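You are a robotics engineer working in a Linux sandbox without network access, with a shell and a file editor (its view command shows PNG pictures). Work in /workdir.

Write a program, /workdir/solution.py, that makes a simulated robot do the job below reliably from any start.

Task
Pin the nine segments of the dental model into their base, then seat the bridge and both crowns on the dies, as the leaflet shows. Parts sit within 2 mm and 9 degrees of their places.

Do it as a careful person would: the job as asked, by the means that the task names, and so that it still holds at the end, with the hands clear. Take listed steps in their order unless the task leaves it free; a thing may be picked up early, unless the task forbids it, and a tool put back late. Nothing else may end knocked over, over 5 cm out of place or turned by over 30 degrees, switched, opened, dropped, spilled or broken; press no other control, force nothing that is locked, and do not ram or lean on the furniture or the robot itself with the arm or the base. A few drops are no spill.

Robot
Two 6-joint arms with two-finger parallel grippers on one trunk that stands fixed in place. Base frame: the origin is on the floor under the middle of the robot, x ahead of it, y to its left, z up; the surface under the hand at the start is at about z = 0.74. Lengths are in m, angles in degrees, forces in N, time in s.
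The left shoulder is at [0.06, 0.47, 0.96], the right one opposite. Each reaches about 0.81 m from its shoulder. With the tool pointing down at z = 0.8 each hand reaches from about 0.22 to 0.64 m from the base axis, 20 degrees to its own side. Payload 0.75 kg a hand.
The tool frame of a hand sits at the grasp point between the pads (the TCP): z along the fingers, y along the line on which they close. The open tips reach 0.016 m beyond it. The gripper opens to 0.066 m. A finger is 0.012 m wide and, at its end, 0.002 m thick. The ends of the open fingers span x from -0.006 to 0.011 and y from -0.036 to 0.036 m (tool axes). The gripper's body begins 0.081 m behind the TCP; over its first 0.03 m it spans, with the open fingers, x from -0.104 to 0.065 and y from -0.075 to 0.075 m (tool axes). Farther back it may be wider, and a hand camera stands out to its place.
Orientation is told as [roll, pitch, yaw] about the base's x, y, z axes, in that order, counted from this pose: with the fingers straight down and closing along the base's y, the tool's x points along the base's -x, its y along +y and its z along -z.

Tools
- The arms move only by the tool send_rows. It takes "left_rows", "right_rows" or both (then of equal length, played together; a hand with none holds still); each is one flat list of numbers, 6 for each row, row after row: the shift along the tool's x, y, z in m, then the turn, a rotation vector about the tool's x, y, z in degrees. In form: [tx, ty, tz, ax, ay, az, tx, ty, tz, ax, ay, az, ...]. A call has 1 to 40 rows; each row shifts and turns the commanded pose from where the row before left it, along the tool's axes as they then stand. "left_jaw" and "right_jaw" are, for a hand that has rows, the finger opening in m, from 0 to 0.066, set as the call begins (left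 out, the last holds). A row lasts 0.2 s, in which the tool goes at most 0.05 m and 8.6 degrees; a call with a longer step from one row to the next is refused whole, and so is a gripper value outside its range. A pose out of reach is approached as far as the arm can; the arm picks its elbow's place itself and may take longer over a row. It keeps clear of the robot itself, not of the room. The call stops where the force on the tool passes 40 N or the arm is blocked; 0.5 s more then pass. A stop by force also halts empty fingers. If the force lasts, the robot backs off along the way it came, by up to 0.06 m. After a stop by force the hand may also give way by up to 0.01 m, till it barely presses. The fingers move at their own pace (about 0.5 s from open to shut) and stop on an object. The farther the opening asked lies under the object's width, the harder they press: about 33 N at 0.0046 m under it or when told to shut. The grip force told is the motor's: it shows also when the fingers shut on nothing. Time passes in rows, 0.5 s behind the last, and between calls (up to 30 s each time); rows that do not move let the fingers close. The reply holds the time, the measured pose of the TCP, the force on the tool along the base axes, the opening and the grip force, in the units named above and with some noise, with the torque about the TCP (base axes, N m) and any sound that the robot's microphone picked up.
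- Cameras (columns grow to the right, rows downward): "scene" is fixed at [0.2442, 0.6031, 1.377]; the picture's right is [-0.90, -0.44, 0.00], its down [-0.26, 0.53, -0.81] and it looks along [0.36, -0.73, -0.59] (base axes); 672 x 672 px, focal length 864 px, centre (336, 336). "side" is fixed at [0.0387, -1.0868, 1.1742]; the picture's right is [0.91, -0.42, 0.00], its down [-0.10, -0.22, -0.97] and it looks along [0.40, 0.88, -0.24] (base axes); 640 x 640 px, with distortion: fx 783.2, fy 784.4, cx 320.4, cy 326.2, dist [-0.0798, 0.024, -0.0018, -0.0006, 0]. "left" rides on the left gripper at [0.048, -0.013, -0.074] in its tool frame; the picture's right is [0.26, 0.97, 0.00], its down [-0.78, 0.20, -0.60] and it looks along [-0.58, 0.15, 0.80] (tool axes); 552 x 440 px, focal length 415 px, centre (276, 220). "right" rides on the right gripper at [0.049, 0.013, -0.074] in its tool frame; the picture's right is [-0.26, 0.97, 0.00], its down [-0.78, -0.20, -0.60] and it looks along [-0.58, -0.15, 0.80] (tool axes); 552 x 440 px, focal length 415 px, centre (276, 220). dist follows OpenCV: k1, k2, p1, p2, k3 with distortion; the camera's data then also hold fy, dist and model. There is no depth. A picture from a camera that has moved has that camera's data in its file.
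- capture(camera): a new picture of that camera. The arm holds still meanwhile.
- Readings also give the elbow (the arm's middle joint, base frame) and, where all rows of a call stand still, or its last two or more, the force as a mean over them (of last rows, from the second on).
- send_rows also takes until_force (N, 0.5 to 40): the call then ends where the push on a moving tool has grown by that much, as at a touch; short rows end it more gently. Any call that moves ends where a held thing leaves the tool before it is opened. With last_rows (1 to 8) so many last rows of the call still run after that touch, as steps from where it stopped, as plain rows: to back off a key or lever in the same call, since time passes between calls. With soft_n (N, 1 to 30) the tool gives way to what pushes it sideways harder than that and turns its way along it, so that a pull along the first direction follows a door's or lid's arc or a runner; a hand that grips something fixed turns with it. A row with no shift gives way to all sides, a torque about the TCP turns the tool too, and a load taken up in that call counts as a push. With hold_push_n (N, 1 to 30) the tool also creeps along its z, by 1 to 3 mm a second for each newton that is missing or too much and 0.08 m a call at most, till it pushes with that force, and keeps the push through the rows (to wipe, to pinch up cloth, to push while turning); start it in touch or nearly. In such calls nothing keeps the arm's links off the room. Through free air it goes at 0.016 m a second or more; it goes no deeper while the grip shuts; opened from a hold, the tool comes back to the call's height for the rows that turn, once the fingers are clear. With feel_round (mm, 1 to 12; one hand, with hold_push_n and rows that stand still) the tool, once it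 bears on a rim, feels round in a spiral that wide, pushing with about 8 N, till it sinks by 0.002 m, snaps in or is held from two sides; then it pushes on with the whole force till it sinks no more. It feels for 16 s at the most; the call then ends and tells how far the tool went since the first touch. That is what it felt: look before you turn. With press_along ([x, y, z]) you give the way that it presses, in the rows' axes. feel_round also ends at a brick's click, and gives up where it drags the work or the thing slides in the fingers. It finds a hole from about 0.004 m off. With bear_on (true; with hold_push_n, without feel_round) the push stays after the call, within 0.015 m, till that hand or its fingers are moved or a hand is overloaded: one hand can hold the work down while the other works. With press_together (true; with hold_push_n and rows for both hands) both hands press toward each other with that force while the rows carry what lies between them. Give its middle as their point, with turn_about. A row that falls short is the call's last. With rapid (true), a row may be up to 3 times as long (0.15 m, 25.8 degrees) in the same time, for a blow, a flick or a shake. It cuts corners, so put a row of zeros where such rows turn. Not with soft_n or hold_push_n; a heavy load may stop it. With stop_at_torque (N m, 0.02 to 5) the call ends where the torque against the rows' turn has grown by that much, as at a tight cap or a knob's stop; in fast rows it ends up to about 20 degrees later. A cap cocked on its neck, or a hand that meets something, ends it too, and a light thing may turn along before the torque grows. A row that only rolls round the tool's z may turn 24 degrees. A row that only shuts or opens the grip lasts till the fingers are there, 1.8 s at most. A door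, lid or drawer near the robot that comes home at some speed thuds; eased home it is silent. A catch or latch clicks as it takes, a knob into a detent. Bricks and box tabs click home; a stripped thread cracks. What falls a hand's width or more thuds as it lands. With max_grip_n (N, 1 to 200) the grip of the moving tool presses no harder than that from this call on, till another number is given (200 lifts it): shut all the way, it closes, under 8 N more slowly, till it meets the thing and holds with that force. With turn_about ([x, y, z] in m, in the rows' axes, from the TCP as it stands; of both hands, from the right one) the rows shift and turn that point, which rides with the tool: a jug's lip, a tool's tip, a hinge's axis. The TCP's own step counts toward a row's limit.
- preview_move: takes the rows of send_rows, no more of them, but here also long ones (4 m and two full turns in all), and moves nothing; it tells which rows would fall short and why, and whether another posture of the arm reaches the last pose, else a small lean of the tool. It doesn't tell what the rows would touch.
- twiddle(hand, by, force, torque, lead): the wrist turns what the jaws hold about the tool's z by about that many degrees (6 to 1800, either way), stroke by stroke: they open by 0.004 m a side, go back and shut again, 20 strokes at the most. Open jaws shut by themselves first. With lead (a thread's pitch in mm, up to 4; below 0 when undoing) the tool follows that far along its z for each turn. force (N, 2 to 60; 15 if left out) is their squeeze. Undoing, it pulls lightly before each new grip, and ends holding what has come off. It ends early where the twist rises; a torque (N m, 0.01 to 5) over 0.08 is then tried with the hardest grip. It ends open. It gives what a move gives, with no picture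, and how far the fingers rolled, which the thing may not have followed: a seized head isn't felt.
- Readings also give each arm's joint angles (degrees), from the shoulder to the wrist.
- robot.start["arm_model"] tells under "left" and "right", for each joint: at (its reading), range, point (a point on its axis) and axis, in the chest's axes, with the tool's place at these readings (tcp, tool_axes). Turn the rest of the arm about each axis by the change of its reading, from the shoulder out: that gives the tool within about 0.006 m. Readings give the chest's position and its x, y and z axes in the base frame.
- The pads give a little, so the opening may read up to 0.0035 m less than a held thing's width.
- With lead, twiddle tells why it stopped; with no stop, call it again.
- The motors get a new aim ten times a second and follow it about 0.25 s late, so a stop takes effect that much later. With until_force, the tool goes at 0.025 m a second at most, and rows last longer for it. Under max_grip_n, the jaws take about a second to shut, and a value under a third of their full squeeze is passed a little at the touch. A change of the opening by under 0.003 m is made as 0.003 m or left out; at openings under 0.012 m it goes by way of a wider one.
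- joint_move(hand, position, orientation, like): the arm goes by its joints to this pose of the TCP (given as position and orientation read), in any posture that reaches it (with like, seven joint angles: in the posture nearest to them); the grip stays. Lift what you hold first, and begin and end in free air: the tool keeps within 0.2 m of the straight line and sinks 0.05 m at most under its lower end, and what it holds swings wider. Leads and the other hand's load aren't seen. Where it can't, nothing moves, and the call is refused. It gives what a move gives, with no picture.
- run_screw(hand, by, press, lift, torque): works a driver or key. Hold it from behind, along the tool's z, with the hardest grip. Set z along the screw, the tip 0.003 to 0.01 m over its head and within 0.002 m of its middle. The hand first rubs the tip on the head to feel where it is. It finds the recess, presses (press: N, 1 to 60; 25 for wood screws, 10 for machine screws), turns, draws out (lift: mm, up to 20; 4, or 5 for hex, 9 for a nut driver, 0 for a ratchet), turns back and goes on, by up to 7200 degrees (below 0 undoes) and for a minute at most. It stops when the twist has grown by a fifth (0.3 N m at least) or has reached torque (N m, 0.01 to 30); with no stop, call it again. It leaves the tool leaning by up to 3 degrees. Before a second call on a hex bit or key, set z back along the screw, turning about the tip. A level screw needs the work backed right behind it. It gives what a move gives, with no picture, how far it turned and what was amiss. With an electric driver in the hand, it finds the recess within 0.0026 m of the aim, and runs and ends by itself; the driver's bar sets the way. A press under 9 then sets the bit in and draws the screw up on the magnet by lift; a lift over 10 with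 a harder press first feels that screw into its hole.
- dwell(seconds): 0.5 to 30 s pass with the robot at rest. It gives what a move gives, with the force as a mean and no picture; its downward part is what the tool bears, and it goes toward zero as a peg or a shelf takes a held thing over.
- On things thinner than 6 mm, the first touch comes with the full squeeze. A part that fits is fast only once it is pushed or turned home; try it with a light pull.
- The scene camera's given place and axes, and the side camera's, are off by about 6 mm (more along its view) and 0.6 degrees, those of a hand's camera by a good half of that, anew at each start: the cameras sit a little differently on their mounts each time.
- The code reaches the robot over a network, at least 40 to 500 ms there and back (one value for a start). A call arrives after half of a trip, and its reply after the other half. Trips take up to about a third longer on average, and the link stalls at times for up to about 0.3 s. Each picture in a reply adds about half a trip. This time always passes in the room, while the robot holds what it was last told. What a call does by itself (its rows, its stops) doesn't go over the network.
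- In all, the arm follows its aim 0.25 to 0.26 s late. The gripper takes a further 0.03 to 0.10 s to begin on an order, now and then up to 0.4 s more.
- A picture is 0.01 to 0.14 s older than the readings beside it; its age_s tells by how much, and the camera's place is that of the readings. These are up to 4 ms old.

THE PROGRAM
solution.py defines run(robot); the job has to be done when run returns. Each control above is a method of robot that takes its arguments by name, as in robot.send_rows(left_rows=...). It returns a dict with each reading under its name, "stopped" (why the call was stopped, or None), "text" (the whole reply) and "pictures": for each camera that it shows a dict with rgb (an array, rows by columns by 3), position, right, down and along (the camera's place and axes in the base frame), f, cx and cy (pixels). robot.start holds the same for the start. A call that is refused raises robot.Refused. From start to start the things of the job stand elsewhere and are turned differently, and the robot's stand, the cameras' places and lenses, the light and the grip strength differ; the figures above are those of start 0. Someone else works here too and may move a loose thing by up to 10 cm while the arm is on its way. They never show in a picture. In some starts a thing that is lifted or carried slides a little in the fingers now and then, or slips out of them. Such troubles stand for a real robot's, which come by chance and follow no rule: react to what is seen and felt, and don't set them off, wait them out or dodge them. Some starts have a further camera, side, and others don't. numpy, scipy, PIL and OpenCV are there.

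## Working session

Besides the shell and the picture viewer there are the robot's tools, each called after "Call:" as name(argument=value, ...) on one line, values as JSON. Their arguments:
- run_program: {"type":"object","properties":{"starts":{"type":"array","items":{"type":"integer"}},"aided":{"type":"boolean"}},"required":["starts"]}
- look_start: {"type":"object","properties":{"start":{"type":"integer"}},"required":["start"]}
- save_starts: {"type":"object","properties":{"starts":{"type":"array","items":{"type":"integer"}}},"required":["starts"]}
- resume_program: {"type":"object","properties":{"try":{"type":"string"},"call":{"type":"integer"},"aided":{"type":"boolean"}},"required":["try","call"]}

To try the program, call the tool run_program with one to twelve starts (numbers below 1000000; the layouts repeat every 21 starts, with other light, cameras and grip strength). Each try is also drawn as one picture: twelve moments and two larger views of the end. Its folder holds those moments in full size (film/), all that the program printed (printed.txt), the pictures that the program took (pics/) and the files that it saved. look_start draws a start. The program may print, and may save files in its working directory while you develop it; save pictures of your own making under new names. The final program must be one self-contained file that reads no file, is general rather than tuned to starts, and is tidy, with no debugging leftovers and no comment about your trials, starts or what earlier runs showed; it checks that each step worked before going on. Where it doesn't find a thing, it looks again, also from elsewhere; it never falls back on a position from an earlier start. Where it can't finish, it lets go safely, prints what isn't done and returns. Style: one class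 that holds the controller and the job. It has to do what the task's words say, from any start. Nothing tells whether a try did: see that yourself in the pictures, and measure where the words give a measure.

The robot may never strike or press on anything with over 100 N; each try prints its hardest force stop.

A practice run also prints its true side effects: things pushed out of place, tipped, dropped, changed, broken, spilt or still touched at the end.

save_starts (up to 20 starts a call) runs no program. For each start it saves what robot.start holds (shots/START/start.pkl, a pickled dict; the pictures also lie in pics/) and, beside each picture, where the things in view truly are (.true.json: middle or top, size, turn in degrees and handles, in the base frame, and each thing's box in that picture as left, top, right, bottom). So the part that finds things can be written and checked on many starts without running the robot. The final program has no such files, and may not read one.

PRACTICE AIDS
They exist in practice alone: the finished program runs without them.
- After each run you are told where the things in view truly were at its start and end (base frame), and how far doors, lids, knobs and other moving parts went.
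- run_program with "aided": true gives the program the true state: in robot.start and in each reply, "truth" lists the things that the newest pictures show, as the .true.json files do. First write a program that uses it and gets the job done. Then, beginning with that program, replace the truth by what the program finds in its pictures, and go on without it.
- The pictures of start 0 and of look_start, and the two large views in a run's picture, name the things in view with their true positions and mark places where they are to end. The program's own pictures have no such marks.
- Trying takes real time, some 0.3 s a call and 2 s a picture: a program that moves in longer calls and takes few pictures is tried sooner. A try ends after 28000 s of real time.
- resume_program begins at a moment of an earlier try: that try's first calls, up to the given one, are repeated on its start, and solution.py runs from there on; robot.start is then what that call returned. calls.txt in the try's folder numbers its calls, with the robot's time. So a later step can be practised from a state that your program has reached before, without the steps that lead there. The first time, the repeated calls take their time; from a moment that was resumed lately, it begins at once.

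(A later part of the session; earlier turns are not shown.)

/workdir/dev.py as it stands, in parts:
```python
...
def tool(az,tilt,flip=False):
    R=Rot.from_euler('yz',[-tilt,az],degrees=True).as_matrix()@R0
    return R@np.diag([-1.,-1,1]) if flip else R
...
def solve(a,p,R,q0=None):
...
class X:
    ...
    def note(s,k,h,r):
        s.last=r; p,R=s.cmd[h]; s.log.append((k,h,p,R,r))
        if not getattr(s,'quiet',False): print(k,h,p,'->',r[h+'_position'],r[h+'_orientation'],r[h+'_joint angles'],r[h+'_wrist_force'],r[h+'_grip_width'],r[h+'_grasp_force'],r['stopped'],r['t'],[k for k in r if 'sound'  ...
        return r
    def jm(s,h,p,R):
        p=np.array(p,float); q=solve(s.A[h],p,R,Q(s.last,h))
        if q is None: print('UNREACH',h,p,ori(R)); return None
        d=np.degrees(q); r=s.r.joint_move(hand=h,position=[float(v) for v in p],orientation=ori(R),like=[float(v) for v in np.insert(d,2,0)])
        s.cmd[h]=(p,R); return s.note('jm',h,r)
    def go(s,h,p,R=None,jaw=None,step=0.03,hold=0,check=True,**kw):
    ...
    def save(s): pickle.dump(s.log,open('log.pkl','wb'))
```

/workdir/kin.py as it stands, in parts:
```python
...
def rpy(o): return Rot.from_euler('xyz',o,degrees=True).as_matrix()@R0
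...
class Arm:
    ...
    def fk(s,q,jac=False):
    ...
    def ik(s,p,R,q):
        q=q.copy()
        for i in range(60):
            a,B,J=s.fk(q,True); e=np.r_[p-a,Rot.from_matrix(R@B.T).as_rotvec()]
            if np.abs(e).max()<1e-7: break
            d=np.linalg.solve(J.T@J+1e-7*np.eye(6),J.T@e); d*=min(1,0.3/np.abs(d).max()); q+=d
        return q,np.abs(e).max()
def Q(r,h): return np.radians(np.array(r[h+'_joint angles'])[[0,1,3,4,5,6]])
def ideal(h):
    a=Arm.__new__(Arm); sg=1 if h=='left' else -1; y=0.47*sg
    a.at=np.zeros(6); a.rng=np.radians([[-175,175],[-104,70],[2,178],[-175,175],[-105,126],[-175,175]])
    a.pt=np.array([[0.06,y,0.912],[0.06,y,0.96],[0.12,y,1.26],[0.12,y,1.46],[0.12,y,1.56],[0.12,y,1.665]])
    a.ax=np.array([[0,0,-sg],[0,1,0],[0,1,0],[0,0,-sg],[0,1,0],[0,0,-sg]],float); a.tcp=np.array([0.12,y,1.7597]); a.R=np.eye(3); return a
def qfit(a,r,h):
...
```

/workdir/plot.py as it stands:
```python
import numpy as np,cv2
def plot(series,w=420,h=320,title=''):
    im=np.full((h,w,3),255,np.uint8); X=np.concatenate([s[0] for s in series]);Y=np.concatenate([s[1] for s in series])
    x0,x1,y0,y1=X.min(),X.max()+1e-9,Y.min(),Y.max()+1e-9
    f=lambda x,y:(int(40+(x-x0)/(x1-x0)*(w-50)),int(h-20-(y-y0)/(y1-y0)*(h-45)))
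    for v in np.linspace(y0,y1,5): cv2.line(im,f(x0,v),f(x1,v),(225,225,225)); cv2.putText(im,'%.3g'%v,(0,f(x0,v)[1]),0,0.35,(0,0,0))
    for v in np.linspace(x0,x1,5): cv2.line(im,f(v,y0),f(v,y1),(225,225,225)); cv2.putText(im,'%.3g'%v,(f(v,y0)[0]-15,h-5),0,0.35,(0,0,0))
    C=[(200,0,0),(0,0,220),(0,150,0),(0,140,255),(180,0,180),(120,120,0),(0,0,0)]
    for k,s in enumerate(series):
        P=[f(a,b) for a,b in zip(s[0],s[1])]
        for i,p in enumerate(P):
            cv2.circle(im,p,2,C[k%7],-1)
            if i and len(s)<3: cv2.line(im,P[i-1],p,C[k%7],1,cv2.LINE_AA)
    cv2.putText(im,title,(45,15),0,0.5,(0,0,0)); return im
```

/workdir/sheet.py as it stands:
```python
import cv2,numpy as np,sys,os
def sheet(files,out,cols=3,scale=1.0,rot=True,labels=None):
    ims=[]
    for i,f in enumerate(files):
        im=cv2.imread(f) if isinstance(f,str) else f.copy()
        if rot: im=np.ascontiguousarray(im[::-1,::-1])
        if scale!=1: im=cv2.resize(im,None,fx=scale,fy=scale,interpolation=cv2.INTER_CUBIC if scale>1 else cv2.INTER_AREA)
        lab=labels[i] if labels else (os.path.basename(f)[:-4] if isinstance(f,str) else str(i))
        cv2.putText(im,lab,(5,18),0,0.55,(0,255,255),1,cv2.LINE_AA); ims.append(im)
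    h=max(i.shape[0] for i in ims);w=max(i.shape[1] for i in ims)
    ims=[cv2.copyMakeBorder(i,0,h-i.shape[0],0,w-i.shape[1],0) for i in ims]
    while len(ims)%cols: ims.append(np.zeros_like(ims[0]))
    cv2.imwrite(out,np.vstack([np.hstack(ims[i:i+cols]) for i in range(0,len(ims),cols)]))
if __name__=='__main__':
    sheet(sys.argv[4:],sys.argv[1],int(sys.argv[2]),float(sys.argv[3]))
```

View /workdir/tmp/a.png

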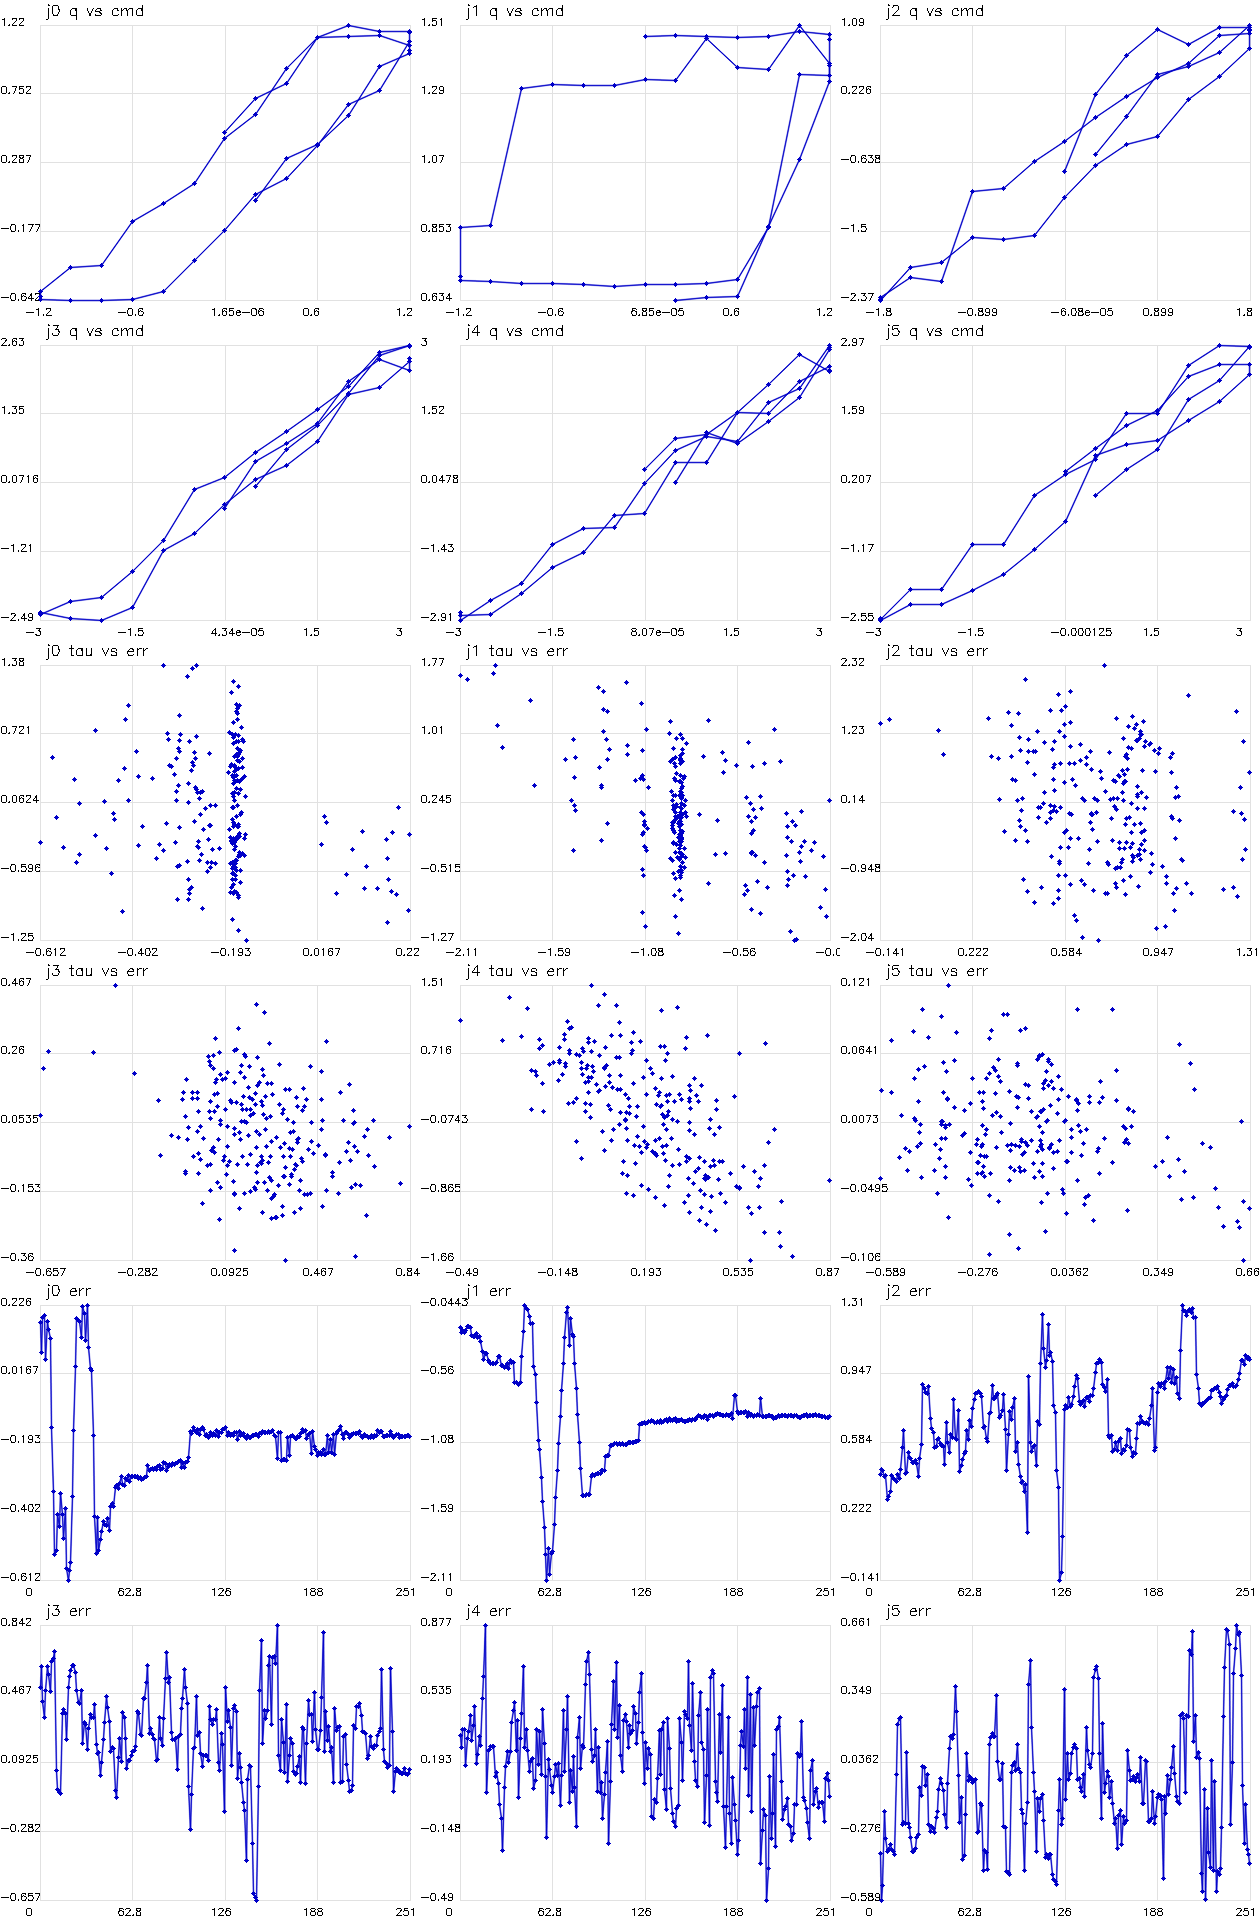

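```bash
cd /workdir; python3 - <<'E'
from kin import *
np.set_printoptions(precision=2,suppress=True,linewidth=200,sign=' ',floatmode='fixed')
log=pickle.load(open('runs/005_start0/log.pkl','rb'))
h='right';a=ideal(h)
L=log[4:]; qm=np.array([qfit(a,l[4],h) for l in L]); qc=np.array([a.ik(l[2],l[3],q)[0] for l,q in zip(L,qm)])
tau=np.array([a.fk(q,True)[2].T@np.r_[l[4][h+'_wrist_force'],l[4][h+'_moment']] for l,q in zip(L,qm)])
for i in list(range(0,24))+list(range(205,240)):
    l=L[i];print(i,l[0],l[4]['t'],np.degrees(qc[i]-qm[i]),(l[2]-l[4][h+'_position'])*1e3,tau[i],l[4]['left_position'])
E
```

```text
0 go 9.2 [ 0.17 -0.21  0.41  0.50  0.33 -0.38] [-3.45 -0.31 -1.30] [-0.29 -0.31  0.02 -0.04  0.19  0.01] [0.3489, 0.3003, 0.9724]
1 go 10.0 [ 0.08 -0.25  0.44  0.61  0.27 -0.59] [-3.00 -0.82 -1.20] [-0.63  0.03  0.95  0.05  0.80 -0.04] [0.3488, 0.3003, 0.9724]
2 go 10.8 [ 0.19 -0.23  0.44  0.43  0.36 -0.52] [-3.26 -0.43 -1.20] [-0.22 -1.27 -0.48 -0.16  0.16 -0.02] [0.3489, 0.3001, 0.9724]
3 go 11.8 [ 0.19 -0.25  0.40  0.34  0.36 -0.19] [-3.22 -0.25 -0.60] [-0.82 -0.56 -0.14 -0.11  0.20  0.06] [0.3489, 0.3001, 0.9724]
4 go 12.5 [ 0.06 -0.24  0.41  0.49  0.18 -0.31] [-2.29 -0.78 -0.90] [-0.81 -0.01  0.96  0.06  0.86 -0.00] [0.3488, 0.3002, 0.9724]
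5 go 13.3 [ 0.17 -0.20  0.28  0.61  0.31 -0.37] [-3.36  0.19 -0.70] [-1.09  0.15  1.47  0.09  1.25  0.00] [0.3488, 0.3002, 0.9724]
6 dw 15.9 [ 0.15 -0.21  0.30  0.57  0.35 -0.36] [-3.16 -0.21 -0.70] [-0.76 -0.24  0.87  0.06  0.90  0.03] [0.3487, 0.3003, 0.9724]
7 dw 18.5 [ 0.12 -0.21  0.32  0.48  0.42 -0.34] [-2.86 -0.91 -0.70] [-0.76 -0.40  0.83  0.03  0.92  0.02] [0.3486, 0.3005, 0.9724]
8 go 19.3 [-0.15 -0.28  0.41  0.64  0.30 -0.36] [-1.39 -2.78 -0.70] [-0.45 -0.60 -0.24 -0.14  0.17  0.03] [0.3486, 0.3005, 0.9724]
9 go 20.1 [-0.34 -0.28  0.39  0.66  0.38 -0.37] [-0.02 -4.55 -0.60] [-0.34 -0.02  0.49  0.01  0.44 -0.03] [0.3486, 0.3005, 0.9724]
10 go 20.8 [-0.53 -0.28  0.39  0.70  0.47 -0.38] [ 1.24 -6.43 -0.70] [ 0.28 -0.67 -0.47 -0.08 -0.13 -0.01] [0.3486, 0.3006, 0.9725]
11 go 21.6 [-0.52 -0.26  0.38  0.05  0.19 -0.02] [ 2.80 -5.92  0.30] [ 0.05 -0.19  0.51  0.14  0.45  0.04] [0.3486, 0.3006, 0.9725]
12 go 22.4 [-0.41 -0.29  0.42 -0.05  0.23  0.21] [ 2.05 -5.31  0.50] [ 0.09 -0.34  0.20  0.04  0.31  0.03] [0.3485, 0.3006, 0.9725]
13 go 23.2 [-0.45 -0.28  0.40 -0.07  0.32  0.23] [ 2.30 -5.90  0.60] [-0.62 -0.15  0.17 -0.09  0.24  0.00] [0.3485, 0.3006, 0.9725]
14 go 24.0 [-0.35 -0.32  0.44 -0.07  0.28  0.24] [ 1.54 -5.00  0.70] [-0.48  0.70  1.14  0.14  0.72  0.00] [0.3484, 0.3009, 0.9726]
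15 go 24.8 [-0.41 -0.40  0.56  0.36  0.51 -0.25] [ 0.77 -6.20 -0.10] [ 0.99 -0.69 -1.01 -0.05 -0.66 -0.03] [0.3484, 0.3009, 0.9726]
16 go 25.5 [-0.49 -0.45  0.65  0.38  0.62 -0.24] [ 1.00 -7.41 -0.20] [ 0.75 -0.63 -1.10 -0.08 -0.72 -0.02] [0.3484, 0.3009, 0.9727]
17 go 26.3 [-0.39 -0.41  0.42  0.36  0.88 -0.24] [ 0.72 -6.83  0.70] [ 0.55 -0.42 -1.08 -0.11 -0.74  0.02] [0.3484, 0.3009, 0.9727]
18 go 27.1 [-0.58 -0.41  0.43  0.22  0.04  0.08] [ 2.94 -5.75  1.40] [-0.08  0.67  2.08  0.41  1.40  0.01] [0.3484, 0.301, 0.9727]
19 go 27.9 [-0.61 -0.46  0.53  0.50  0.25 -0.24] [ 2.35 -6.77  0.70] [-0.32  0.08  0.10 -0.05  0.11 -0.03] [0.3484, 0.301, 0.9727]
20 dw 30.5 [-0.58 -0.47  0.50  0.56  0.26 -0.26] [ 2.05 -6.37  0.90] [ 0.49  0.17  0.30  0.14  0.12 -0.04] [0.3484, 0.301, 0.9728]
21 dw 33.1 [-0.56 -0.48  0.50  0.59  0.27 -0.30] [ 1.75 -6.17  1.00] [-0.37 -0.09  0.12 -0.01  0.24  0.02] [0.3483, 0.3011, 0.9728]
22 go 33.8 [-0.36 -0.48  0.48  0.62  0.27 -0.37] [ 0.34 -4.35  1.10] [ 0.29  0.04  0.06  0.05  0.01 -0.01] [0.3483, 0.3011, 0.9729]
23 go 34.6 [-0.16 -0.48  0.48  0.62  0.27 -0.37] [-1.08 -2.63  1.10] [ 0.18  0.04 -0.10 -0.02 -0.15 -0.04] [0.3483, 0.3011, 0.9729]
205 go 226.2 [-0.17 -0.88  1.31 -0.01 -0.14  0.26] [-1.29 -4.04  1.53] [-0.80  0.03  0.62 -0.06  0.61  0.00] [0.3484, 0.3016, 0.9741]
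206 go 227.0 [-0.18 -0.88  1.28  0.24 -0.04  0.24] [-1.62 -4.18  1.21] [ 0.41 -0.46 -0.76 -0.07 -0.48 -0.01] [0.3483, 0.3016, 0.9741]
207 go 227.8 [-0.16 -0.88  1.28  0.24 -0.07 -0.10] [-1.77 -3.92  1.29] [-0.15 -0.31 -0.04 -0.06  0.16 -0.02] [0.3484, 0.3016, 0.9741]
208 go 228.6 [-0.16 -0.88  1.26  0.08 -0.49  0.25] [-1.03 -2.56  1.89] [-0.85  0.68  1.58  0.18  1.10  0.02] [0.3483, 0.3016, 0.9741]
209 go 229.4 [-0.17 -0.87  1.28 -0.01 -0.33  0.24] [-1.00 -3.30  1.70] [-0.80  0.47  1.10  0.04  0.87 -0.01] [0.3483, 0.3016, 0.9741]
210 go 230.2 [-0.18 -0.88  1.29 -0.07  0.12  0.54] [-1.20 -5.00  1.50] [-0.30  0.03 -0.13 -0.10 -0.05 -0.05] [0.3483, 0.3016, 0.9741]
211 go 230.9 [-0.17 -0.88  1.27 -0.06 -0.19  0.53] [-1.00 -3.80  1.80] [-0.50  0.07  0.38  0.00  0.37 -0.01] [0.3483, 0.3016, 0.9741]
212 go 231.7 [-0.17 -0.88  1.29 -0.03 -0.06  0.63] [-1.20 -4.30  1.60] [ 0.37 -0.59 -0.61 -0.05 -0.29  0.01] [0.3483, 0.3016, 0.9741]
213 go 232.5 [-0.16 -0.90  1.24  0.29  0.23  0.13] [-2.00 -4.80  1.40] [ 0.96 -0.37 -1.21 -0.16 -0.94 -0.07] [0.3483, 0.3016, 0.9741]
214 go 233.3 [-0.16 -0.89  1.24  0.28 -0.22  0.25] [-1.60 -3.30  1.60] [-0.26 -0.15  0.00 -0.05  0.07 -0.01] [0.3484, 0.3016, 0.9741]
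215 go 234.1 [-0.17 -0.89  0.94  0.40  0.36  0.06] [-1.40 -4.10  2.90] [ 1.00 -1.20 -1.85 -0.21 -1.10 -0.02] [0.3483, 0.3016, 0.9741]
216 dw 236.8 [-0.17 -0.88  0.87  0.40  0.37  0.08] [-1.20 -3.90  3.20] [ 0.50 -0.57 -1.19 -0.12 -0.78  0.02] [0.3483, 0.3016, 0.9741]
217 dw 239.4 [-0.16 -0.88  0.79  0.42  0.42  0.06] [-1.10 -3.70  3.70] [-0.05  0.00 -0.89 -0.16 -0.69 -0.01] [0.3483, 0.3016, 0.9741]
218 go 240.2 [-0.18 -0.87  0.78  0.35  0.10 -0.47] [-0.50 -2.80  4.00] [ 0.32  0.30  0.08  0.06 -0.10  0.01] [0.3483, 0.3016, 0.9741]
219 go 241.0 [-0.18 -0.87  0.79  0.26 -0.09 -0.55] [-0.20 -2.30  4.20] [ 0.43 -0.14  0.20  0.17  0.14  0.08] [0.3483, 0.3016, 0.9741]
220 go 241.8 [-0.17 -0.87  0.79  0.26 -0.04 -0.09] [-0.30 -2.40  4.10] [-0.64  0.08  0.57  0.03  0.54  0.04] [0.3483, 0.3016, 0.9741]
221 go 242.6 [-0.17 -0.87  0.80  0.25 -0.03 -0.58] [-0.30 -2.50  4.10] [-0.29  0.35  0.55  0.08  0.39  0.03] [0.3483, 0.3016, 0.9741]
222 go 243.3 [-0.17 -0.88  0.81  0.12  0.02 -0.17] [-0.10 -2.80  4.30] [-0.28  0.19  0.43  0.12  0.36  0.10] [0.3483, 0.3016, 0.9741]
223 go 244.1 [-0.18 -0.88  0.82  0.13 -0.11 -0.37] [-0.00 -2.40  4.30] [-0.62  0.00  0.48  0.02  0.47  0.06] [0.3483, 0.3016, 0.9741]
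224 go 244.9 [-0.18 -0.88  0.82  0.23 -0.13 -0.44] [-0.20 -2.30  4.10] [-0.75  0.14  0.47  0.02  0.41  0.05] [0.3483, 0.3016, 0.9741]
225 go 245.7 [-0.17 -0.88  0.86  0.18 -0.19  0.04] [-0.20 -2.20  4.00] [-0.73  0.74  1.31  0.09  0.88 -0.02] [0.3483, 0.3016, 0.9741]
226 go 246.5 [-0.18 -0.88  0.87  0.17 -0.16 -0.45] [-0.20 -2.40  4.00] [-0.28  1.00  1.13  0.19  0.59  0.01] [0.3483, 0.3016, 0.9741]
227 go 247.2 [-0.17 -0.87  0.87  0.19 -0.02 -0.05] [-0.40 -2.80  3.80] [ 0.36 -0.15  0.26  0.16  0.27  0.06] [0.3483, 0.3016, 0.9741]
228 go 248.0 [-0.17 -0.88  0.87  0.19 -0.02 -0.55] [-0.40 -2.80  3.80] [-0.39 -0.10  0.39  0.02  0.44  0.03] [0.3483, 0.3016, 0.9741]
229 go 248.8 [-0.16 -0.88  0.88  0.24  0.24 -0.46] [-0.90 -3.50  3.60] [-0.04 -0.15 -0.68 -0.07 -0.45  0.05] [0.3483, 0.3016, 0.9741]
230 dw 251.4 [-0.16 -0.89  0.85  0.26  0.22 -0.47] [-0.80 -3.40  3.80] [ 0.39 -0.02 -0.52  0.07 -0.41  0.08] [0.3483, 0.3016, 0.9741]
231 dw 254.0 [-0.16 -0.89  0.82  0.28  0.23 -0.45] [-0.80 -3.30  3.90] [ 0.27  0.47 -0.11  0.17 -0.28  0.10] [0.3483, 0.3016, 0.9741]
232 go 254.9 [-0.16 -0.88  0.79  0.60  0.40 -0.26] [-1.40 -3.50  3.40] [ 0.99 -0.57 -1.20 -0.06 -0.86 -0.01] [0.3483, 0.3016, 0.9741]
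233 go 255.7 [-0.17 -0.88  0.81  0.16  0.02  0.25] [-0.20 -2.80  4.20] [ 0.15  0.47  0.64  0.09  0.28 -0.07] [0.3483, 0.3016, 0.9741]
234 go 256.4 [-0.17 -0.87  0.82  0.10  0.00  0.47] [-0.10 -2.80  4.20] [-0.81  0.18  0.59 -0.10  0.52 -0.05] [0.3483, 0.3016, 0.9741]
235 go 257.2 [-0.17 -0.87  0.83  0.09 -0.04  0.64] [-0.10 -2.70  4.10] [-0.79  0.33  1.01 -0.06  0.77 -0.11] [0.3483, 0.3016, 0.9741]
236 go 258.0 [-0.17 -0.88  0.87  0.06 -0.10  0.64] [-0.10 -2.60  4.10] [-0.68  0.76  1.38  0.10  0.88 -0.06] [0.3483, 0.3016, 0.9741]
237 go 258.8 [-0.17 -0.88  0.88  0.08 -0.18  0.57] [-0.10 -2.40  4.00] [-0.56  0.54  1.22  0.05  0.81 -0.08] [0.3483, 0.3016, 0.9741]
238 go 259.7 [-0.16 -0.88  0.88  0.61  0.15 -0.25] [-1.50 -3.00  2.90] [-0.24 -0.07 -0.52 -0.14 -0.34 -0.01] [0.3483, 0.3016, 0.9741]
239 go 260.6 [-0.17 -0.88  0.89  0.26  0.20  0.04] [-0.80 -3.60  3.40] [ 0.30 -0.14 -0.46 -0.02 -0.33  0.01] [0.3484, 0.3016, 0.9741]
```

```bash
cd /workdir; cat > solution.py <<'E'
import sys; sys.path.insert(0,'/workdir')
from dev import *
def run(robot):
    x=X(robot); h='right'
    r=x.jm('left',[0.35,0.3,0.98],tool(0,0))
    r=x.jm(h,[0.55,-0.05,0.87],tool(0,42))
    x.quiet=True; out={}
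    def series(name,rows,n=24,alt=True,**kw):
        L=[]
        for i in range(n):
            sg=(-1)**i if alt else 1
            L.append(robot.send_rows(right_rows=[float(sg*v) for v in rows],**kw))
        out[name]=L
        P=np.array([l['right_position'] for l in L])*1e3; q=np.degrees([qfit(ideal(h),l,h) for l in L])
        print(name,'dt %.2f'%((L[-1]['t']-L[0]['t'])/(n-1)),'sd2',(P[2:]-P[:-2]).std(0).round(2)/1.41,'sd1',(P[1:]-P[:-1]).std(0).round(2)/1.41,'q',((q[2:]-q[:-2]).std(0)/1.41).round(2))
    z=[0]*6
    series('zero',z)
    series('1um',[1e-6,0,0,0,0,0])
    series('20um',[2e-5,0,0,0,0,0])
    series('0.1mm',[1e-4,0,0,0,0,0])
    series('0.3mm',[3e-4,0,0,0,0,0])
    series('1mm',[1e-3,0,0,0,0,0])
    series('3mm',[3e-3,0,0,0,0,0])
    series('10mm',[1e-2,0,0,0,0,0])
    series('1mm+zeros',[1e-3,0,0,0,0,0]+z*5)
    series('10x0.1mm',[1e-4,0,0,0,0,0]*10)
    series('20x0.02mm',[2e-5,0,0,0,0,0]*20)
    series('1mm until',[1e-3,0,0,0,0,0],until_force=20)
    series('1mm soft',[1e-3,0,0,0,0,0],soft_n=20)
    series('1mm rapid',[1e-3,0,0,0,0,0],rapid=True)
    series('roll',[0,0,0,0,0,0.3])
    pickle.dump(out,open('out.pkl','wb'))
E
```

```text
(no output)
```

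Call:
run_program(starts=[0], aided=true)

```text
start 0: the program ran to its end; ended at 446 s after 362 calls; force stops 0; side effects: none; picture: runs/006_start0/film.png
truly, at the start (base frame, m): front teeth segment middle [0.59, 0.203, 0.768], turned -57.0 degrees; canine segment middle [0.613, 0.162, 0.768], turned -57.0 degrees; premolar segment middle [0.5, -0.177, 0.768], turned -85.0 degrees; blue die middle [0.51, -0.286, 0.767], turned -85.0 degrees; green die middle [0.632, 0.133, 0.767], turned -57.0 degrees; purple die middle [0.503, -0.212, 0.767], turned -85.0 degrees; bare ridge segment middle [0.513, -0.319, 0.763], turned -85.0 degrees; red die middle [0.561, 0.242, 0.767], turned -57.0 degrees; back molar segment middle [0.507, -0.248, 0.767], turned -85.0 degrees; gold crown middle [0.598, -0.21, 0.75], turned -87.0 degrees; white crown middle [0.603, -0.3, 0.75], turned -87.0 degrees; silver bridge middle [0.601, -0.255, 0.75], turned 3.0 degrees; die stand middle [0.507, -0.248, 0.751], turned -85.0 degrees; die stand middle [0.596, 0.187, 0.751], turned -57.0 degrees; mixing tile middle [0.6, -0.255, 0.743], turned -87.0 degrees
truly, at the end (base frame, m): front teeth segment middle [0.59, 0.203, 0.768], turned -57.0 degrees; canine segment middle [0.613, 0.162, 0.768], turned -57.0 degrees; premolar segment middle [0.5, -0.177, 0.768], turned -85.0 degrees; blue die middle [0.51, -0.286, 0.767], turned -85.0 degrees; green die middle [0.632, 0.133, 0.767], turned -57.0 degrees; purple die middle [0.503, -0.212, 0.767], turned -85.0 degrees; bare ridge segment middle [0.513, -0.319, 0.763], turned -85.0 degrees; red die middle [0.561, 0.242, 0.767], turned -57.0 degrees; back molar segment middle [0.507, -0.248, 0.767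], turned -85.0 degrees; gold crown middle [0.598, -0.21, 0.75], turned -87.0 degrees; white crown middle [0.603, -0.3, 0.75], turned -87.0 degrees; silver bridge middle [0.601, -0.255, 0.75], turned 3.0 degrees; die stand middle [0.507, -0.248, 0.751], turned -85.0 degrees; die stand middle [0.596, 0.187, 0.751], turned -57.0 degrees; mixing tile middle [0.6, -0.255, 0.743], turned -87.0 degrees; leaflet middle [0.827, 0.007, 0.873], turned -89.0 degrees
jm left [0.35 0.3  0.98] -> [0.3494, 0.2986, 0.9723] [0.6, 1.3, 0.0] [30.5, -0.9, 0.0, 108.1, 0.1, 74.2, 30.4] [3.4, -3.1, 0.9] 0.066 0.0 None 1.7 []
jm right [ 0.55 -0.05  0.87] -> [0.546, -0.0569, 0.8552] [-1.8, -40.3, 0.8] [49.5, 49.5, 0.0, 60.4, -41.1, 50.3, 70.7] [-5.9, -6.1, 0.9] 0.066 0.0 None 3.5 []
zero dt 0.79 sd2 [0.0426 0.0496 0.0567] sd1 [0.0355 0.0355 0.0426] q [0.01 0.02 0.04 0.04 0.05 0.02]
1um dt 0.79 sd2 [0.0355 0.0284 0.0709] sd1 [0.0284 0.0213 0.0638] q [0.02 0.04 0.06 0.05 0.06 0.01]
20um dt 0.79 sd2 [0.0426 0.0426 0.0567] sd1 [0.0284 0.0284 0.0426] q [0.   0.   0.01 0.01 0.01 0.  ]
0.1mm dt 0.79 sd2 [0.0709 0.1773 0.0496] sd1 [0.0567 0.1277 0.0426] q [0.   0.   0.01 0.01 0.05 0.  ]
0.3mm dt 0.79 sd2 [0.0709 0.1418 0.078 ] sd1 [0.0496 0.0922 0.0496] q [0.   0.   0.01 0.01 0.04 0.01]
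1mm dt 0.79 sd2 [0.0638 0.1064 0.0709] sd1 [0.0567 0.1135 0.0496] q [0.   0.   0.01 0.01 0.03 0.01]
3mm dt 0.78 sd2 [0.1348 0.234  0.4326] sd1 [0.1489 0.3617 0.2766] q [0.01 0.   0.07 0.03 0.08 0.06]
10mm dt 0.78 sd2 [0.3617 0.5035 0.9787] sd1 [1.     1.7801 4.6099] q [0.02 0.02 0.18 0.08 0.09 0.1 ]
1mm+zeros dt 1.79 sd2 [0.1489 0.078  0.2766] sd1 [0.1064 0.078  0.227 ] q [0.02 0.02 0.08 0.05 0.05 0.05]
10x0.1mm dt 2.60 sd2 [0.0851 0.2128 0.1206] sd1 [0.0922 0.227  0.1348] q [0.   0.   0.02 0.02 0.07 0.03]
20x0.02mm dt 4.58 sd2 [0.0426 0.0284 0.1135] sd1 [0.0355 0.0213 0.078 ] q [0.   0.   0.01 0.01 0.02 0.01]
1mm until dt 0.80 sd2 [0.0851 0.0993 0.078 ] sd1 [0.0851 0.1064 0.0638] q [0.   0.   0.01 0.01 0.04 0.02]
1mm soft dt 0.79 sd2 [0.0355 0.0426 0.0284] sd1 [0.0355 0.0355 0.0355] q [0.   0.   0.   0.   0.01 0.  ]
1mm rapid dt 0.79 sd2 [0.078  0.1702 0.0567] sd1 [0.0709 0.1206 0.0496] q [0.01 0.04 0.07 0.01 0.07 0.03]
roll dt 0.78 sd2 [0.0284 0.0496 0.0567] sd1 [0.0213 0.0355 0.0426] q [0.01 0.03 0.05 0.02 0.05 0.02]
```

```bash
cd /workdir; python3 - <<'E'
from kin import *
np.set_printoptions(precision=2,suppress=True,linewidth=200,sign=' ',floatmode='fixed')
out=pickle.load(open('runs/006_start0/out.pkl','rb'))
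h='right';a=ideal(h)
for k,L in out.items():
    F=np.array([l['right_wrist_force']+l['right_moment'] for l in L])
    print(k.ljust(12),'sdF',(F[2:]-F[:-2]).std(0)/1.41,'alt',(F[0::2]-F[1::2]).mean(0))
for k in ('0.1mm','3mm','10mm'):
    print(k)
    for l in out[k][:14]: print(np.degrees(qfit(a,l,h)),np.array(l['right_position'])*1e3,l['right_wrist_force'],l['right_moment'])
E
```

```text
zero         sdF [ 0.62  0.31  0.56  0.02  0.01  0.02] alt [ 0.02  0.14 -0.03  0.01 -0.00  0.01]
1um          sdF [ 0.72  0.47  0.48  0.02  0.02  0.02] alt [-0.15 -0.13 -0.43 -0.01  0.01 -0.01]
20um         sdF [ 0.34  0.61  0.43  0.02  0.03  0.02] alt [-0.16 -0.11 -0.19 -0.01  0.00  0.00]
0.1mm        sdF [ 1.22  1.46  0.56  0.03  0.03  0.03] alt [-0.07  0.72 -0.19  0.00 -0.01 -0.02]
0.3mm        sdF [ 1.84  1.80  0.64  0.03  0.03  0.03] alt [ 0.26  0.32  0.01 -0.01 -0.01  0.01]
1mm          sdF [ 1.53  2.08  0.55  0.03  0.05  0.03] alt [ 1.62  1.66 -0.34 -0.01  0.04 -0.02]
3mm          sdF [ 0.93  1.51  0.56  0.03  0.02  0.02] alt [ 5.42  5.91  0.28 -0.08  0.09 -0.02]
10mm         sdF [ 0.56  0.47  0.38  0.03  0.02  0.02] alt [ 8.82  9.88 -0.67 -0.05  0.08  0.00]
1mm+zeros    sdF [ 1.38  1.74  0.32  0.03  0.03  0.02] alt [ 0.37  1.24  0.14 -0.02  0.03 -0.00]
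10x0.1mm     sdF [ 1.50  1.73  0.52  0.03  0.02  0.04] alt [ 1.46  1.75  0.45 -0.02  0.04 -0.01]
20x0.02mm    sdF [ 0.52  0.44  0.50  0.02  0.02  0.02] alt [-0.17 -0.23  0.14 -0.00  0.00 -0.01]
1mm until    sdF [ 1.93  1.95  0.50  0.04  0.03  0.03] alt [ 1.70  1.73 -0.04 -0.04  0.03 -0.01]
1mm soft     sdF [ 0.54  0.71  0.53  0.03  0.02  0.02] alt [ 1.78  1.88 -0.17 -0.03  0.01 -0.01]
1mm rapid    sdF [ 1.91  2.04  0.56  0.03  0.03  0.03] alt [ 2.11  2.64 -0.02 -0.03  0.04 -0.02]
roll         sdF [ 1.09  1.23  0.40  0.03  0.03  0.02] alt [ 0.14 -0.10 -0.30 -0.00  0.01 -0.00]
0.1mm
[ 49.68  50.20  59.35 -41.35  50.37  70.85] [547.10 -53.20 854.10] [1.2, 1.2, 0.2] [-0.02, 0.06, -0.03]
[ 49.68  50.20  59.36 -41.34  50.37  70.85] [547.00 -53.20 854.00] [2.3, 1.2, 0.4] [-0.02, 0.02, 0.0]
[ 49.68  50.20  59.37 -41.34  50.26  70.85] [547.10 -52.90 854.00] [2.6, 3.0, -0.2] [-0.08, 0.07, -0.05]
[ 49.68  50.20  59.39 -41.35  50.23  70.86] [547.10 -52.90 853.90] [1.4, 0.5, 1.0] [-0.04, 0.01, -0.02]
[ 49.68  50.20  59.40 -41.34  50.25  70.86] [547.00 -52.90 853.90] [1.0, 1.4, 0.3] [0.01, 0.0, 0.01]
[ 49.68  50.20  59.41 -41.34  50.23  70.86] [547.00 -52.90 853.80] [1.3, 1.5, -0.7] [0.02, 0.02, 0.0]
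[ 49.68  50.20  59.42 -41.35  50.24  70.87] [547.00 -53.00 853.70] [1.5, 1.6, 1.0] [-0.01, 0.03, 0.03]
[ 49.68  50.19  59.42 -41.32  50.43  70.85] [546.70 -53.60 853.70] [-3.4, -4.1, 0.3] [0.02, -0.01, 0.05]
[ 49.68  50.19  59.41 -41.32  50.41  70.85] [546.80 -53.50 853.80] [-1.5, -2.5, 0.9] [0.02, -0.04, -0.02]
[ 49.68  50.19  59.41 -41.32  50.41  70.85] [546.80 -53.50 853.80] [-0.8, -2.5, 1.2] [0.01, 0.02, 0.0]
[ 49.68  50.19  59.40 -41.34  50.44  70.86] [546.80 -53.60 853.80] [-2.9, -2.6, -0.1] [0.0, -0.04, 0.01]
[ 49.68  50.19  59.40 -41.34  50.44  70.86] [546.80 -53.60 853.80] [-0.6, -2.1, 1.8] [-0.01, 0.0, 0.0]
[ 49.68  50.20  59.40 -41.33  50.43  70.85] [546.80 -53.50 853.80] [-1.4, -0.7, 0.5] [-0.05, 0.0, 0.0]
[ 49.68  50.20  59.40 -41.33  50.43  70.85] [546.80 -53.50 853.80] [-1.0, -2.0, 0.1] [-0.04, 0.03, -0.02]
3mm
[ 49.69  50.22  59.81 -41.49  49.97  71.26] [546.30 -53.40 851.40] [3.6, 3.8, -0.2] [-0.03, 0.06, -0.01]
[ 49.70  50.21  59.86 -41.50  50.07  71.23] [546.00 -53.80 851.20] [-1.9, -1.1, -0.5] [0.06, -0.04, -0.02]
[ 49.70  50.21  59.85 -41.49  50.05  71.23] [546.00 -53.70 851.20] [3.3, 3.7, -0.1] [-0.06, 0.05, -0.02]
[ 49.70  50.20  59.84 -41.48  50.17  71.22] [545.90 -54.10 851.30] [-1.6, -1.0, -0.8] [0.04, -0.04, 0.0]
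[ 49.70  50.21  59.82 -41.50  50.08  71.22] [546.10 -53.70 851.50] [3.2, 2.2, 0.5] [-0.06, 0.07, -0.01]
[ 49.70  50.20  59.84 -41.50  50.06  71.23] [546.00 -53.70 851.40] [0.4, 0.4, -1.4] [0.04, -0.04, 0.02]
[ 49.70  50.20  59.83 -41.50  50.03  71.22] [546.10 -53.60 851.50] [2.6, 2.8, -0.4] [-0.04, 0.04, 0.0]
[ 49.70  50.21  59.75 -41.39  50.33  71.03] [545.80 -54.20 851.60] [-3.9, -6.0, 0.3] [0.04, -0.05, -0.04]
[ 49.71  50.20  59.72 -41.45  50.15  71.23] [546.10 -53.50 852.10] [4.0, 3.3, -0.7] [-0.05, 0.03, -0.03]
[ 49.72  50.20  59.74 -41.45  50.26  71.23] [545.90 -53.90 851.90] [-2.4, -1.9, -0.4] [0.02, -0.06, 0.02]
[ 49.71  50.20  59.98 -41.55  50.05  71.33] [545.60 -54.10 850.70] [3.6, 3.5, 0.2] [-0.05, 0.08, -0.03]
[ 49.70  50.21  60.03 -41.43  50.20  71.12] [545.30 -54.80 850.00] [-3.5, -6.0, -0.7] [0.05, 0.0, 0.02]
[ 49.72  50.20  60.05 -41.53  49.95  71.40] [545.40 -53.90 850.30] [2.8, 3.7, 0.0] [-0.06, 0.04, 0.0]
[ 49.71  50.20  60.05 -41.47  50.18  71.20] [545.20 -54.70 850.00] [-4.0, -4.2, -0.1] [0.05, -0.04, -0.05]
10mm
[ 49.91  50.23  61.25 -42.38  49.46  72.74] [542.70 -55.60 844.10] [4.8, 5.0, -0.4] [0.0, 0.01, 0.02]
[ 49.96  50.21  60.09 -41.47  50.26  71.19] [543.10 -53.00 849.70] [-4.4, -4.0, 0.1] [0.01, -0.05, -0.01]
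[ 49.96  50.22  61.12 -42.26  49.41  72.69] [542.40 -54.40 844.80] [3.9, 4.3, -0.9] [-0.03, -0.01, 0.02]
[ 49.97  50.21  60.02 -41.45  50.34  71.21] [543.20 -53.00 850.00] [-4.8, -4.8, 0.5] [0.01, -0.03, -0.02]
[ 49.97  50.22  61.21 -42.27  49.46  72.77] [542.00 -54.80 844.20] [4.6, 5.7, -0.6] [-0.03, 0.08, 0.0]
[ 50.00  50.20  59.85 -41.40  50.35  71.16] [543.20 -52.10 851.10] [-3.8, -5.1, -0.1] [0.08, -0.06, -0.01]
[ 49.98  50.21  61.38 -42.34  49.32  72.80] [541.70 -54.90 843.50] [5.1, 5.0, -0.5] [-0.02, 0.04, 0.01]
[ 49.98  50.20  59.45 -41.26  50.37  70.85] [544.30 -50.90 853.40] [-5.2, -5.8, 0.1] [0.01, -0.04, -0.02]
[ 49.97  50.22  61.15 -42.21  49.37  72.60] [542.10 -54.20 844.70] [5.0, 4.7, -0.7] [-0.06, 0.04, -0.03]
[ 49.97  50.20  59.88 -41.38  50.19  71.06] [543.50 -51.90 851.00] [-5.1, -5.3, 0.0] [-0.02, -0.03, 0.03]
[ 49.98  50.21  61.09 -42.23  49.41  72.68] [542.20 -54.10 845.10] [4.5, 4.6, -0.4] [0.01, 0.07, -0.02]
[ 49.97  50.20  59.84 -41.38  50.18  71.00] [543.70 -51.80 851.20] [-4.1, -4.9, -0.6] [0.03, -0.07, 0.01]
[ 49.97  50.21  61.01 -42.22  49.43  72.60] [542.50 -53.90 845.60] [3.7, 4.6, -0.5] [-0.05, 0.05, -0.04]
[ 49.99  50.20  59.27 -41.21  50.49  70.88] [544.50 -50.50 854.40] [-5.3, -5.3, 0.5] [0.03, -0.07, -0.02]
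```

```bash
cd /workdir; cat > solution.py <<'E'
import sys; sys.path.insert(0,'/workdir')
from dev import *
def run(robot):
    x=X(robot); h='right'
    r=x.jm('left',[0.35,0.3,0.98],tool(0,0))
    r=x.jm(h,[0.55,-0.05,0.87],tool(0,42))
    x.go(h,x.cmd[h][0],hold=3); x.note('dw',h,robot.dwell(seconds=3))
    x.cmd[h]=(np.array(r[h+'_position']),rpy(r[h+'_orientation']))
    a=x.A[h]; q0=solve(a,*x.cmd[h],Q(r,h)); x.quiet=True
    seq=np.r_[np.arange(1,7),np.arange(5,-7,-1),np.arange(-5,7),np.arange(5,-1,-1)]
    for j,stp in enumerate([0.2,0.3,0.3,0.3,0.3,0.3]):
        for k in seq:
            q=q0.copy(); q[j]+=np.radians(k*stp)
            x.go(h,*a.fk(q),check=False,soft_n=30)
            if abs(k)==6:
                for _ in range(2): x.note('dw',h,robot.dwell(seconds=2))
    print(x.log[-1][4]['text'])
    x.save()
E
cat > an1.py <<'E'
from kin import *
from plot import *
from sheet import sheet
import sys
np.set_printoptions(precision=3,suppress=True,linewidth=200)
log=pickle.load(open(sys.argv[1]+'/log.pkl','rb'))
h='right';a=ideal(h)
L=log[4:]; qm=np.array([qfit(a,l[4],h) for l in L]); qc=np.array([a.ik(l[2],l[3],q)[0] for l,q in zip(L,qm)])
qm=np.degrees(qm);qc=np.degrees(qc); n=len(L)//6; ims=[]
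for j in range(6):
    s=slice(j*n,j*n+n); c=qc[0:n].mean(0)[j] if j else qc[-1,0]
    ims.append(plot([(qc[s,j]-c,qm[s,j]-c)],title=f'j{j} q vs cmd'))
for j in range(6):
    ims.append(plot([(np.arange(len(L)),qc[:,j]-qm[:,j])],title=f'j{j} err'))
sheet(ims,'tmp/a.png',3,1,rot=False,labels=['']*18)
E
```

```text
(no output)
```

Call:
run_program(starts=[0], aided=true)

```text
start 0: the program ran to its end; ended at 274 s after 256 calls; force stops 0; side effects: none; picture: runs/007_start0/film.png
truly, at the start (base frame, m): front teeth segment middle [0.59, 0.203, 0.768], turned -57.0 degrees; canine segment middle [0.613, 0.162, 0.768], turned -57.0 degrees; premolar segment middle [0.5, -0.177, 0.768], turned -85.0 degrees; blue die middle [0.51, -0.286, 0.767], turned -85.0 degrees; green die middle [0.632, 0.133, 0.767], turned -57.0 degrees; purple die middle [0.503, -0.212, 0.767], turned -85.0 degrees; bare ridge segment middle [0.513, -0.319, 0.763], turned -85.0 degrees; red die middle [0.561, 0.242, 0.767], turned -57.0 degrees; back molar segment middle [0.507, -0.248, 0.767], turned -85.0 degrees; gold crown middle [0.598, -0.21, 0.75], turned -87.0 degrees; white crown middle [0.603, -0.3, 0.75], turned -87.0 degrees; silver bridge middle [0.601, -0.255, 0.75], turned 3.0 degrees; die stand middle [0.507, -0.248, 0.751], turned -85.0 degrees; die stand middle [0.596, 0.187, 0.751], turned -57.0 degrees; mixing tile middle [0.6, -0.255, 0.743], turned -87.0 degrees
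truly, at the end (base frame, m): front teeth segment middle [0.59, 0.203, 0.768], turned -57.0 degrees; canine segment middle [0.613, 0.162, 0.768], turned -57.0 degrees; premolar segment middle [0.5, -0.177, 0.768], turned -85.0 degrees; blue die middle [0.51, -0.286, 0.767], turned -85.0 degrees; green die middle [0.632, 0.133, 0.767], turned -57.0 degrees; purple die middle [0.503, -0.212, 0.767], turned -85.0 degrees; bare ridge segment middle [0.513, -0.319, 0.763], turned -85.0 degrees; red die middle [0.561, 0.242, 0.767], turned -57.0 degrees; back molar segment middle [0.507, -0.248, 0.767], turned -85.0 degrees; gold crown middle [0.598, -0.21, 0.75], turned -87.0 degrees; white crown middle [0.603, -0.3, 0.75], turned -87.0 degrees; silver bridge middle [0.601, -0.255, 0.75], turned 3.0 degrees; die stand middle [0.507, -0.248, 0.751], turned -85.0 degrees; mixing tile middle [0.6, -0.255, 0.743], turned -87.0 degrees; die stand middle [0.596, 0.187, 0.751], turned -57.0 degrees; leaflet middle [0.827, 0.007, 0.873], turned -89.0 degrees
jm left [0.35 0.3  0.98] -> [0.3496, 0.2988, 0.9723] [0.6, 1.3, 0.0] [30.5, -0.9, 0.0, 108.1, 0.1, 74.2, 30.4] [3.5, -3.1, 0.9] 0.066 0.0 None 1.7 []
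jm right [ 0.55 -0.05  0.87] -> [0.5461, -0.0566, 0.8557] [-1.6, -40.3, 1.0] [49.4, 49.4, 0.0, 60.5, -41.0, 50.0, 70.4] [-6.1, -6.6, 1.3] 0.066 0.1 None 3.4 []
go right [ 0.55 -0.05  0.87] -> [0.5469, -0.0559, 0.8562] [-1.5, -40.5, 1.0] [49.4, 49.5, 0.0, 60.3, -41.1, 49.9, 70.4] [-5.3, -6.2, 1.0] 0.066 0.1 None 4.8 []
dw right [ 0.55 -0.05  0.87] -> [0.5472, -0.0554, 0.8564] [-1.4, -40.6, 0.9] [49.4, 49.6, 0.0, 60.2, -41.1, 49.9, 70.5] [-3.7, -5.2, 0.9] 0.066 0.2 None 8.4 []
t: 274.0
left_position: [0.3484, 0.3011, 0.9743]
left_orientation: [0.4, 1.0, -0.1]
left_wrist_force: [1.0, 0.2, 0.8]
left_moment: [0.02, 0.01, 0.01]
left_grip_width: 0.066
left_grasp_force: 0.2
left_joint angles: [30.2, -1.6, 0.0, 108.6, 0.2, 74.1, 30.0]
left_elbow: [0.104, 0.4441, 1.2622]
right_position: [0.5468, -0.055, 0.8523]
right_orientation: [-1.6, -40.4, 0.7]
right_wrist_force: [-1.5, -0.5, 0.2]
right_moment: [0.07, -0.02, 0.02]
right_grip_width: 0.066
right_grasp_force: 0.0
right_joint angles: [49.5, 50.1, 0.0, 59.8, -41.2, 50.1, 70.9]
right_elbow: [0.234, -0.2662, 1.1069]
right joints allow a turn about the tool's z of: [100.0, -240.0]
chest position: [0.0001, 0.0, 0.96]
chest axes: [[1.0, 0.0, 0.0], [0.0, 1.0, 0.0], [0.0, 0.0, 1.0]]
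```

```bash
cd /workdir; python3 an1.py runs/007_start0
```

```text
(no output)
```

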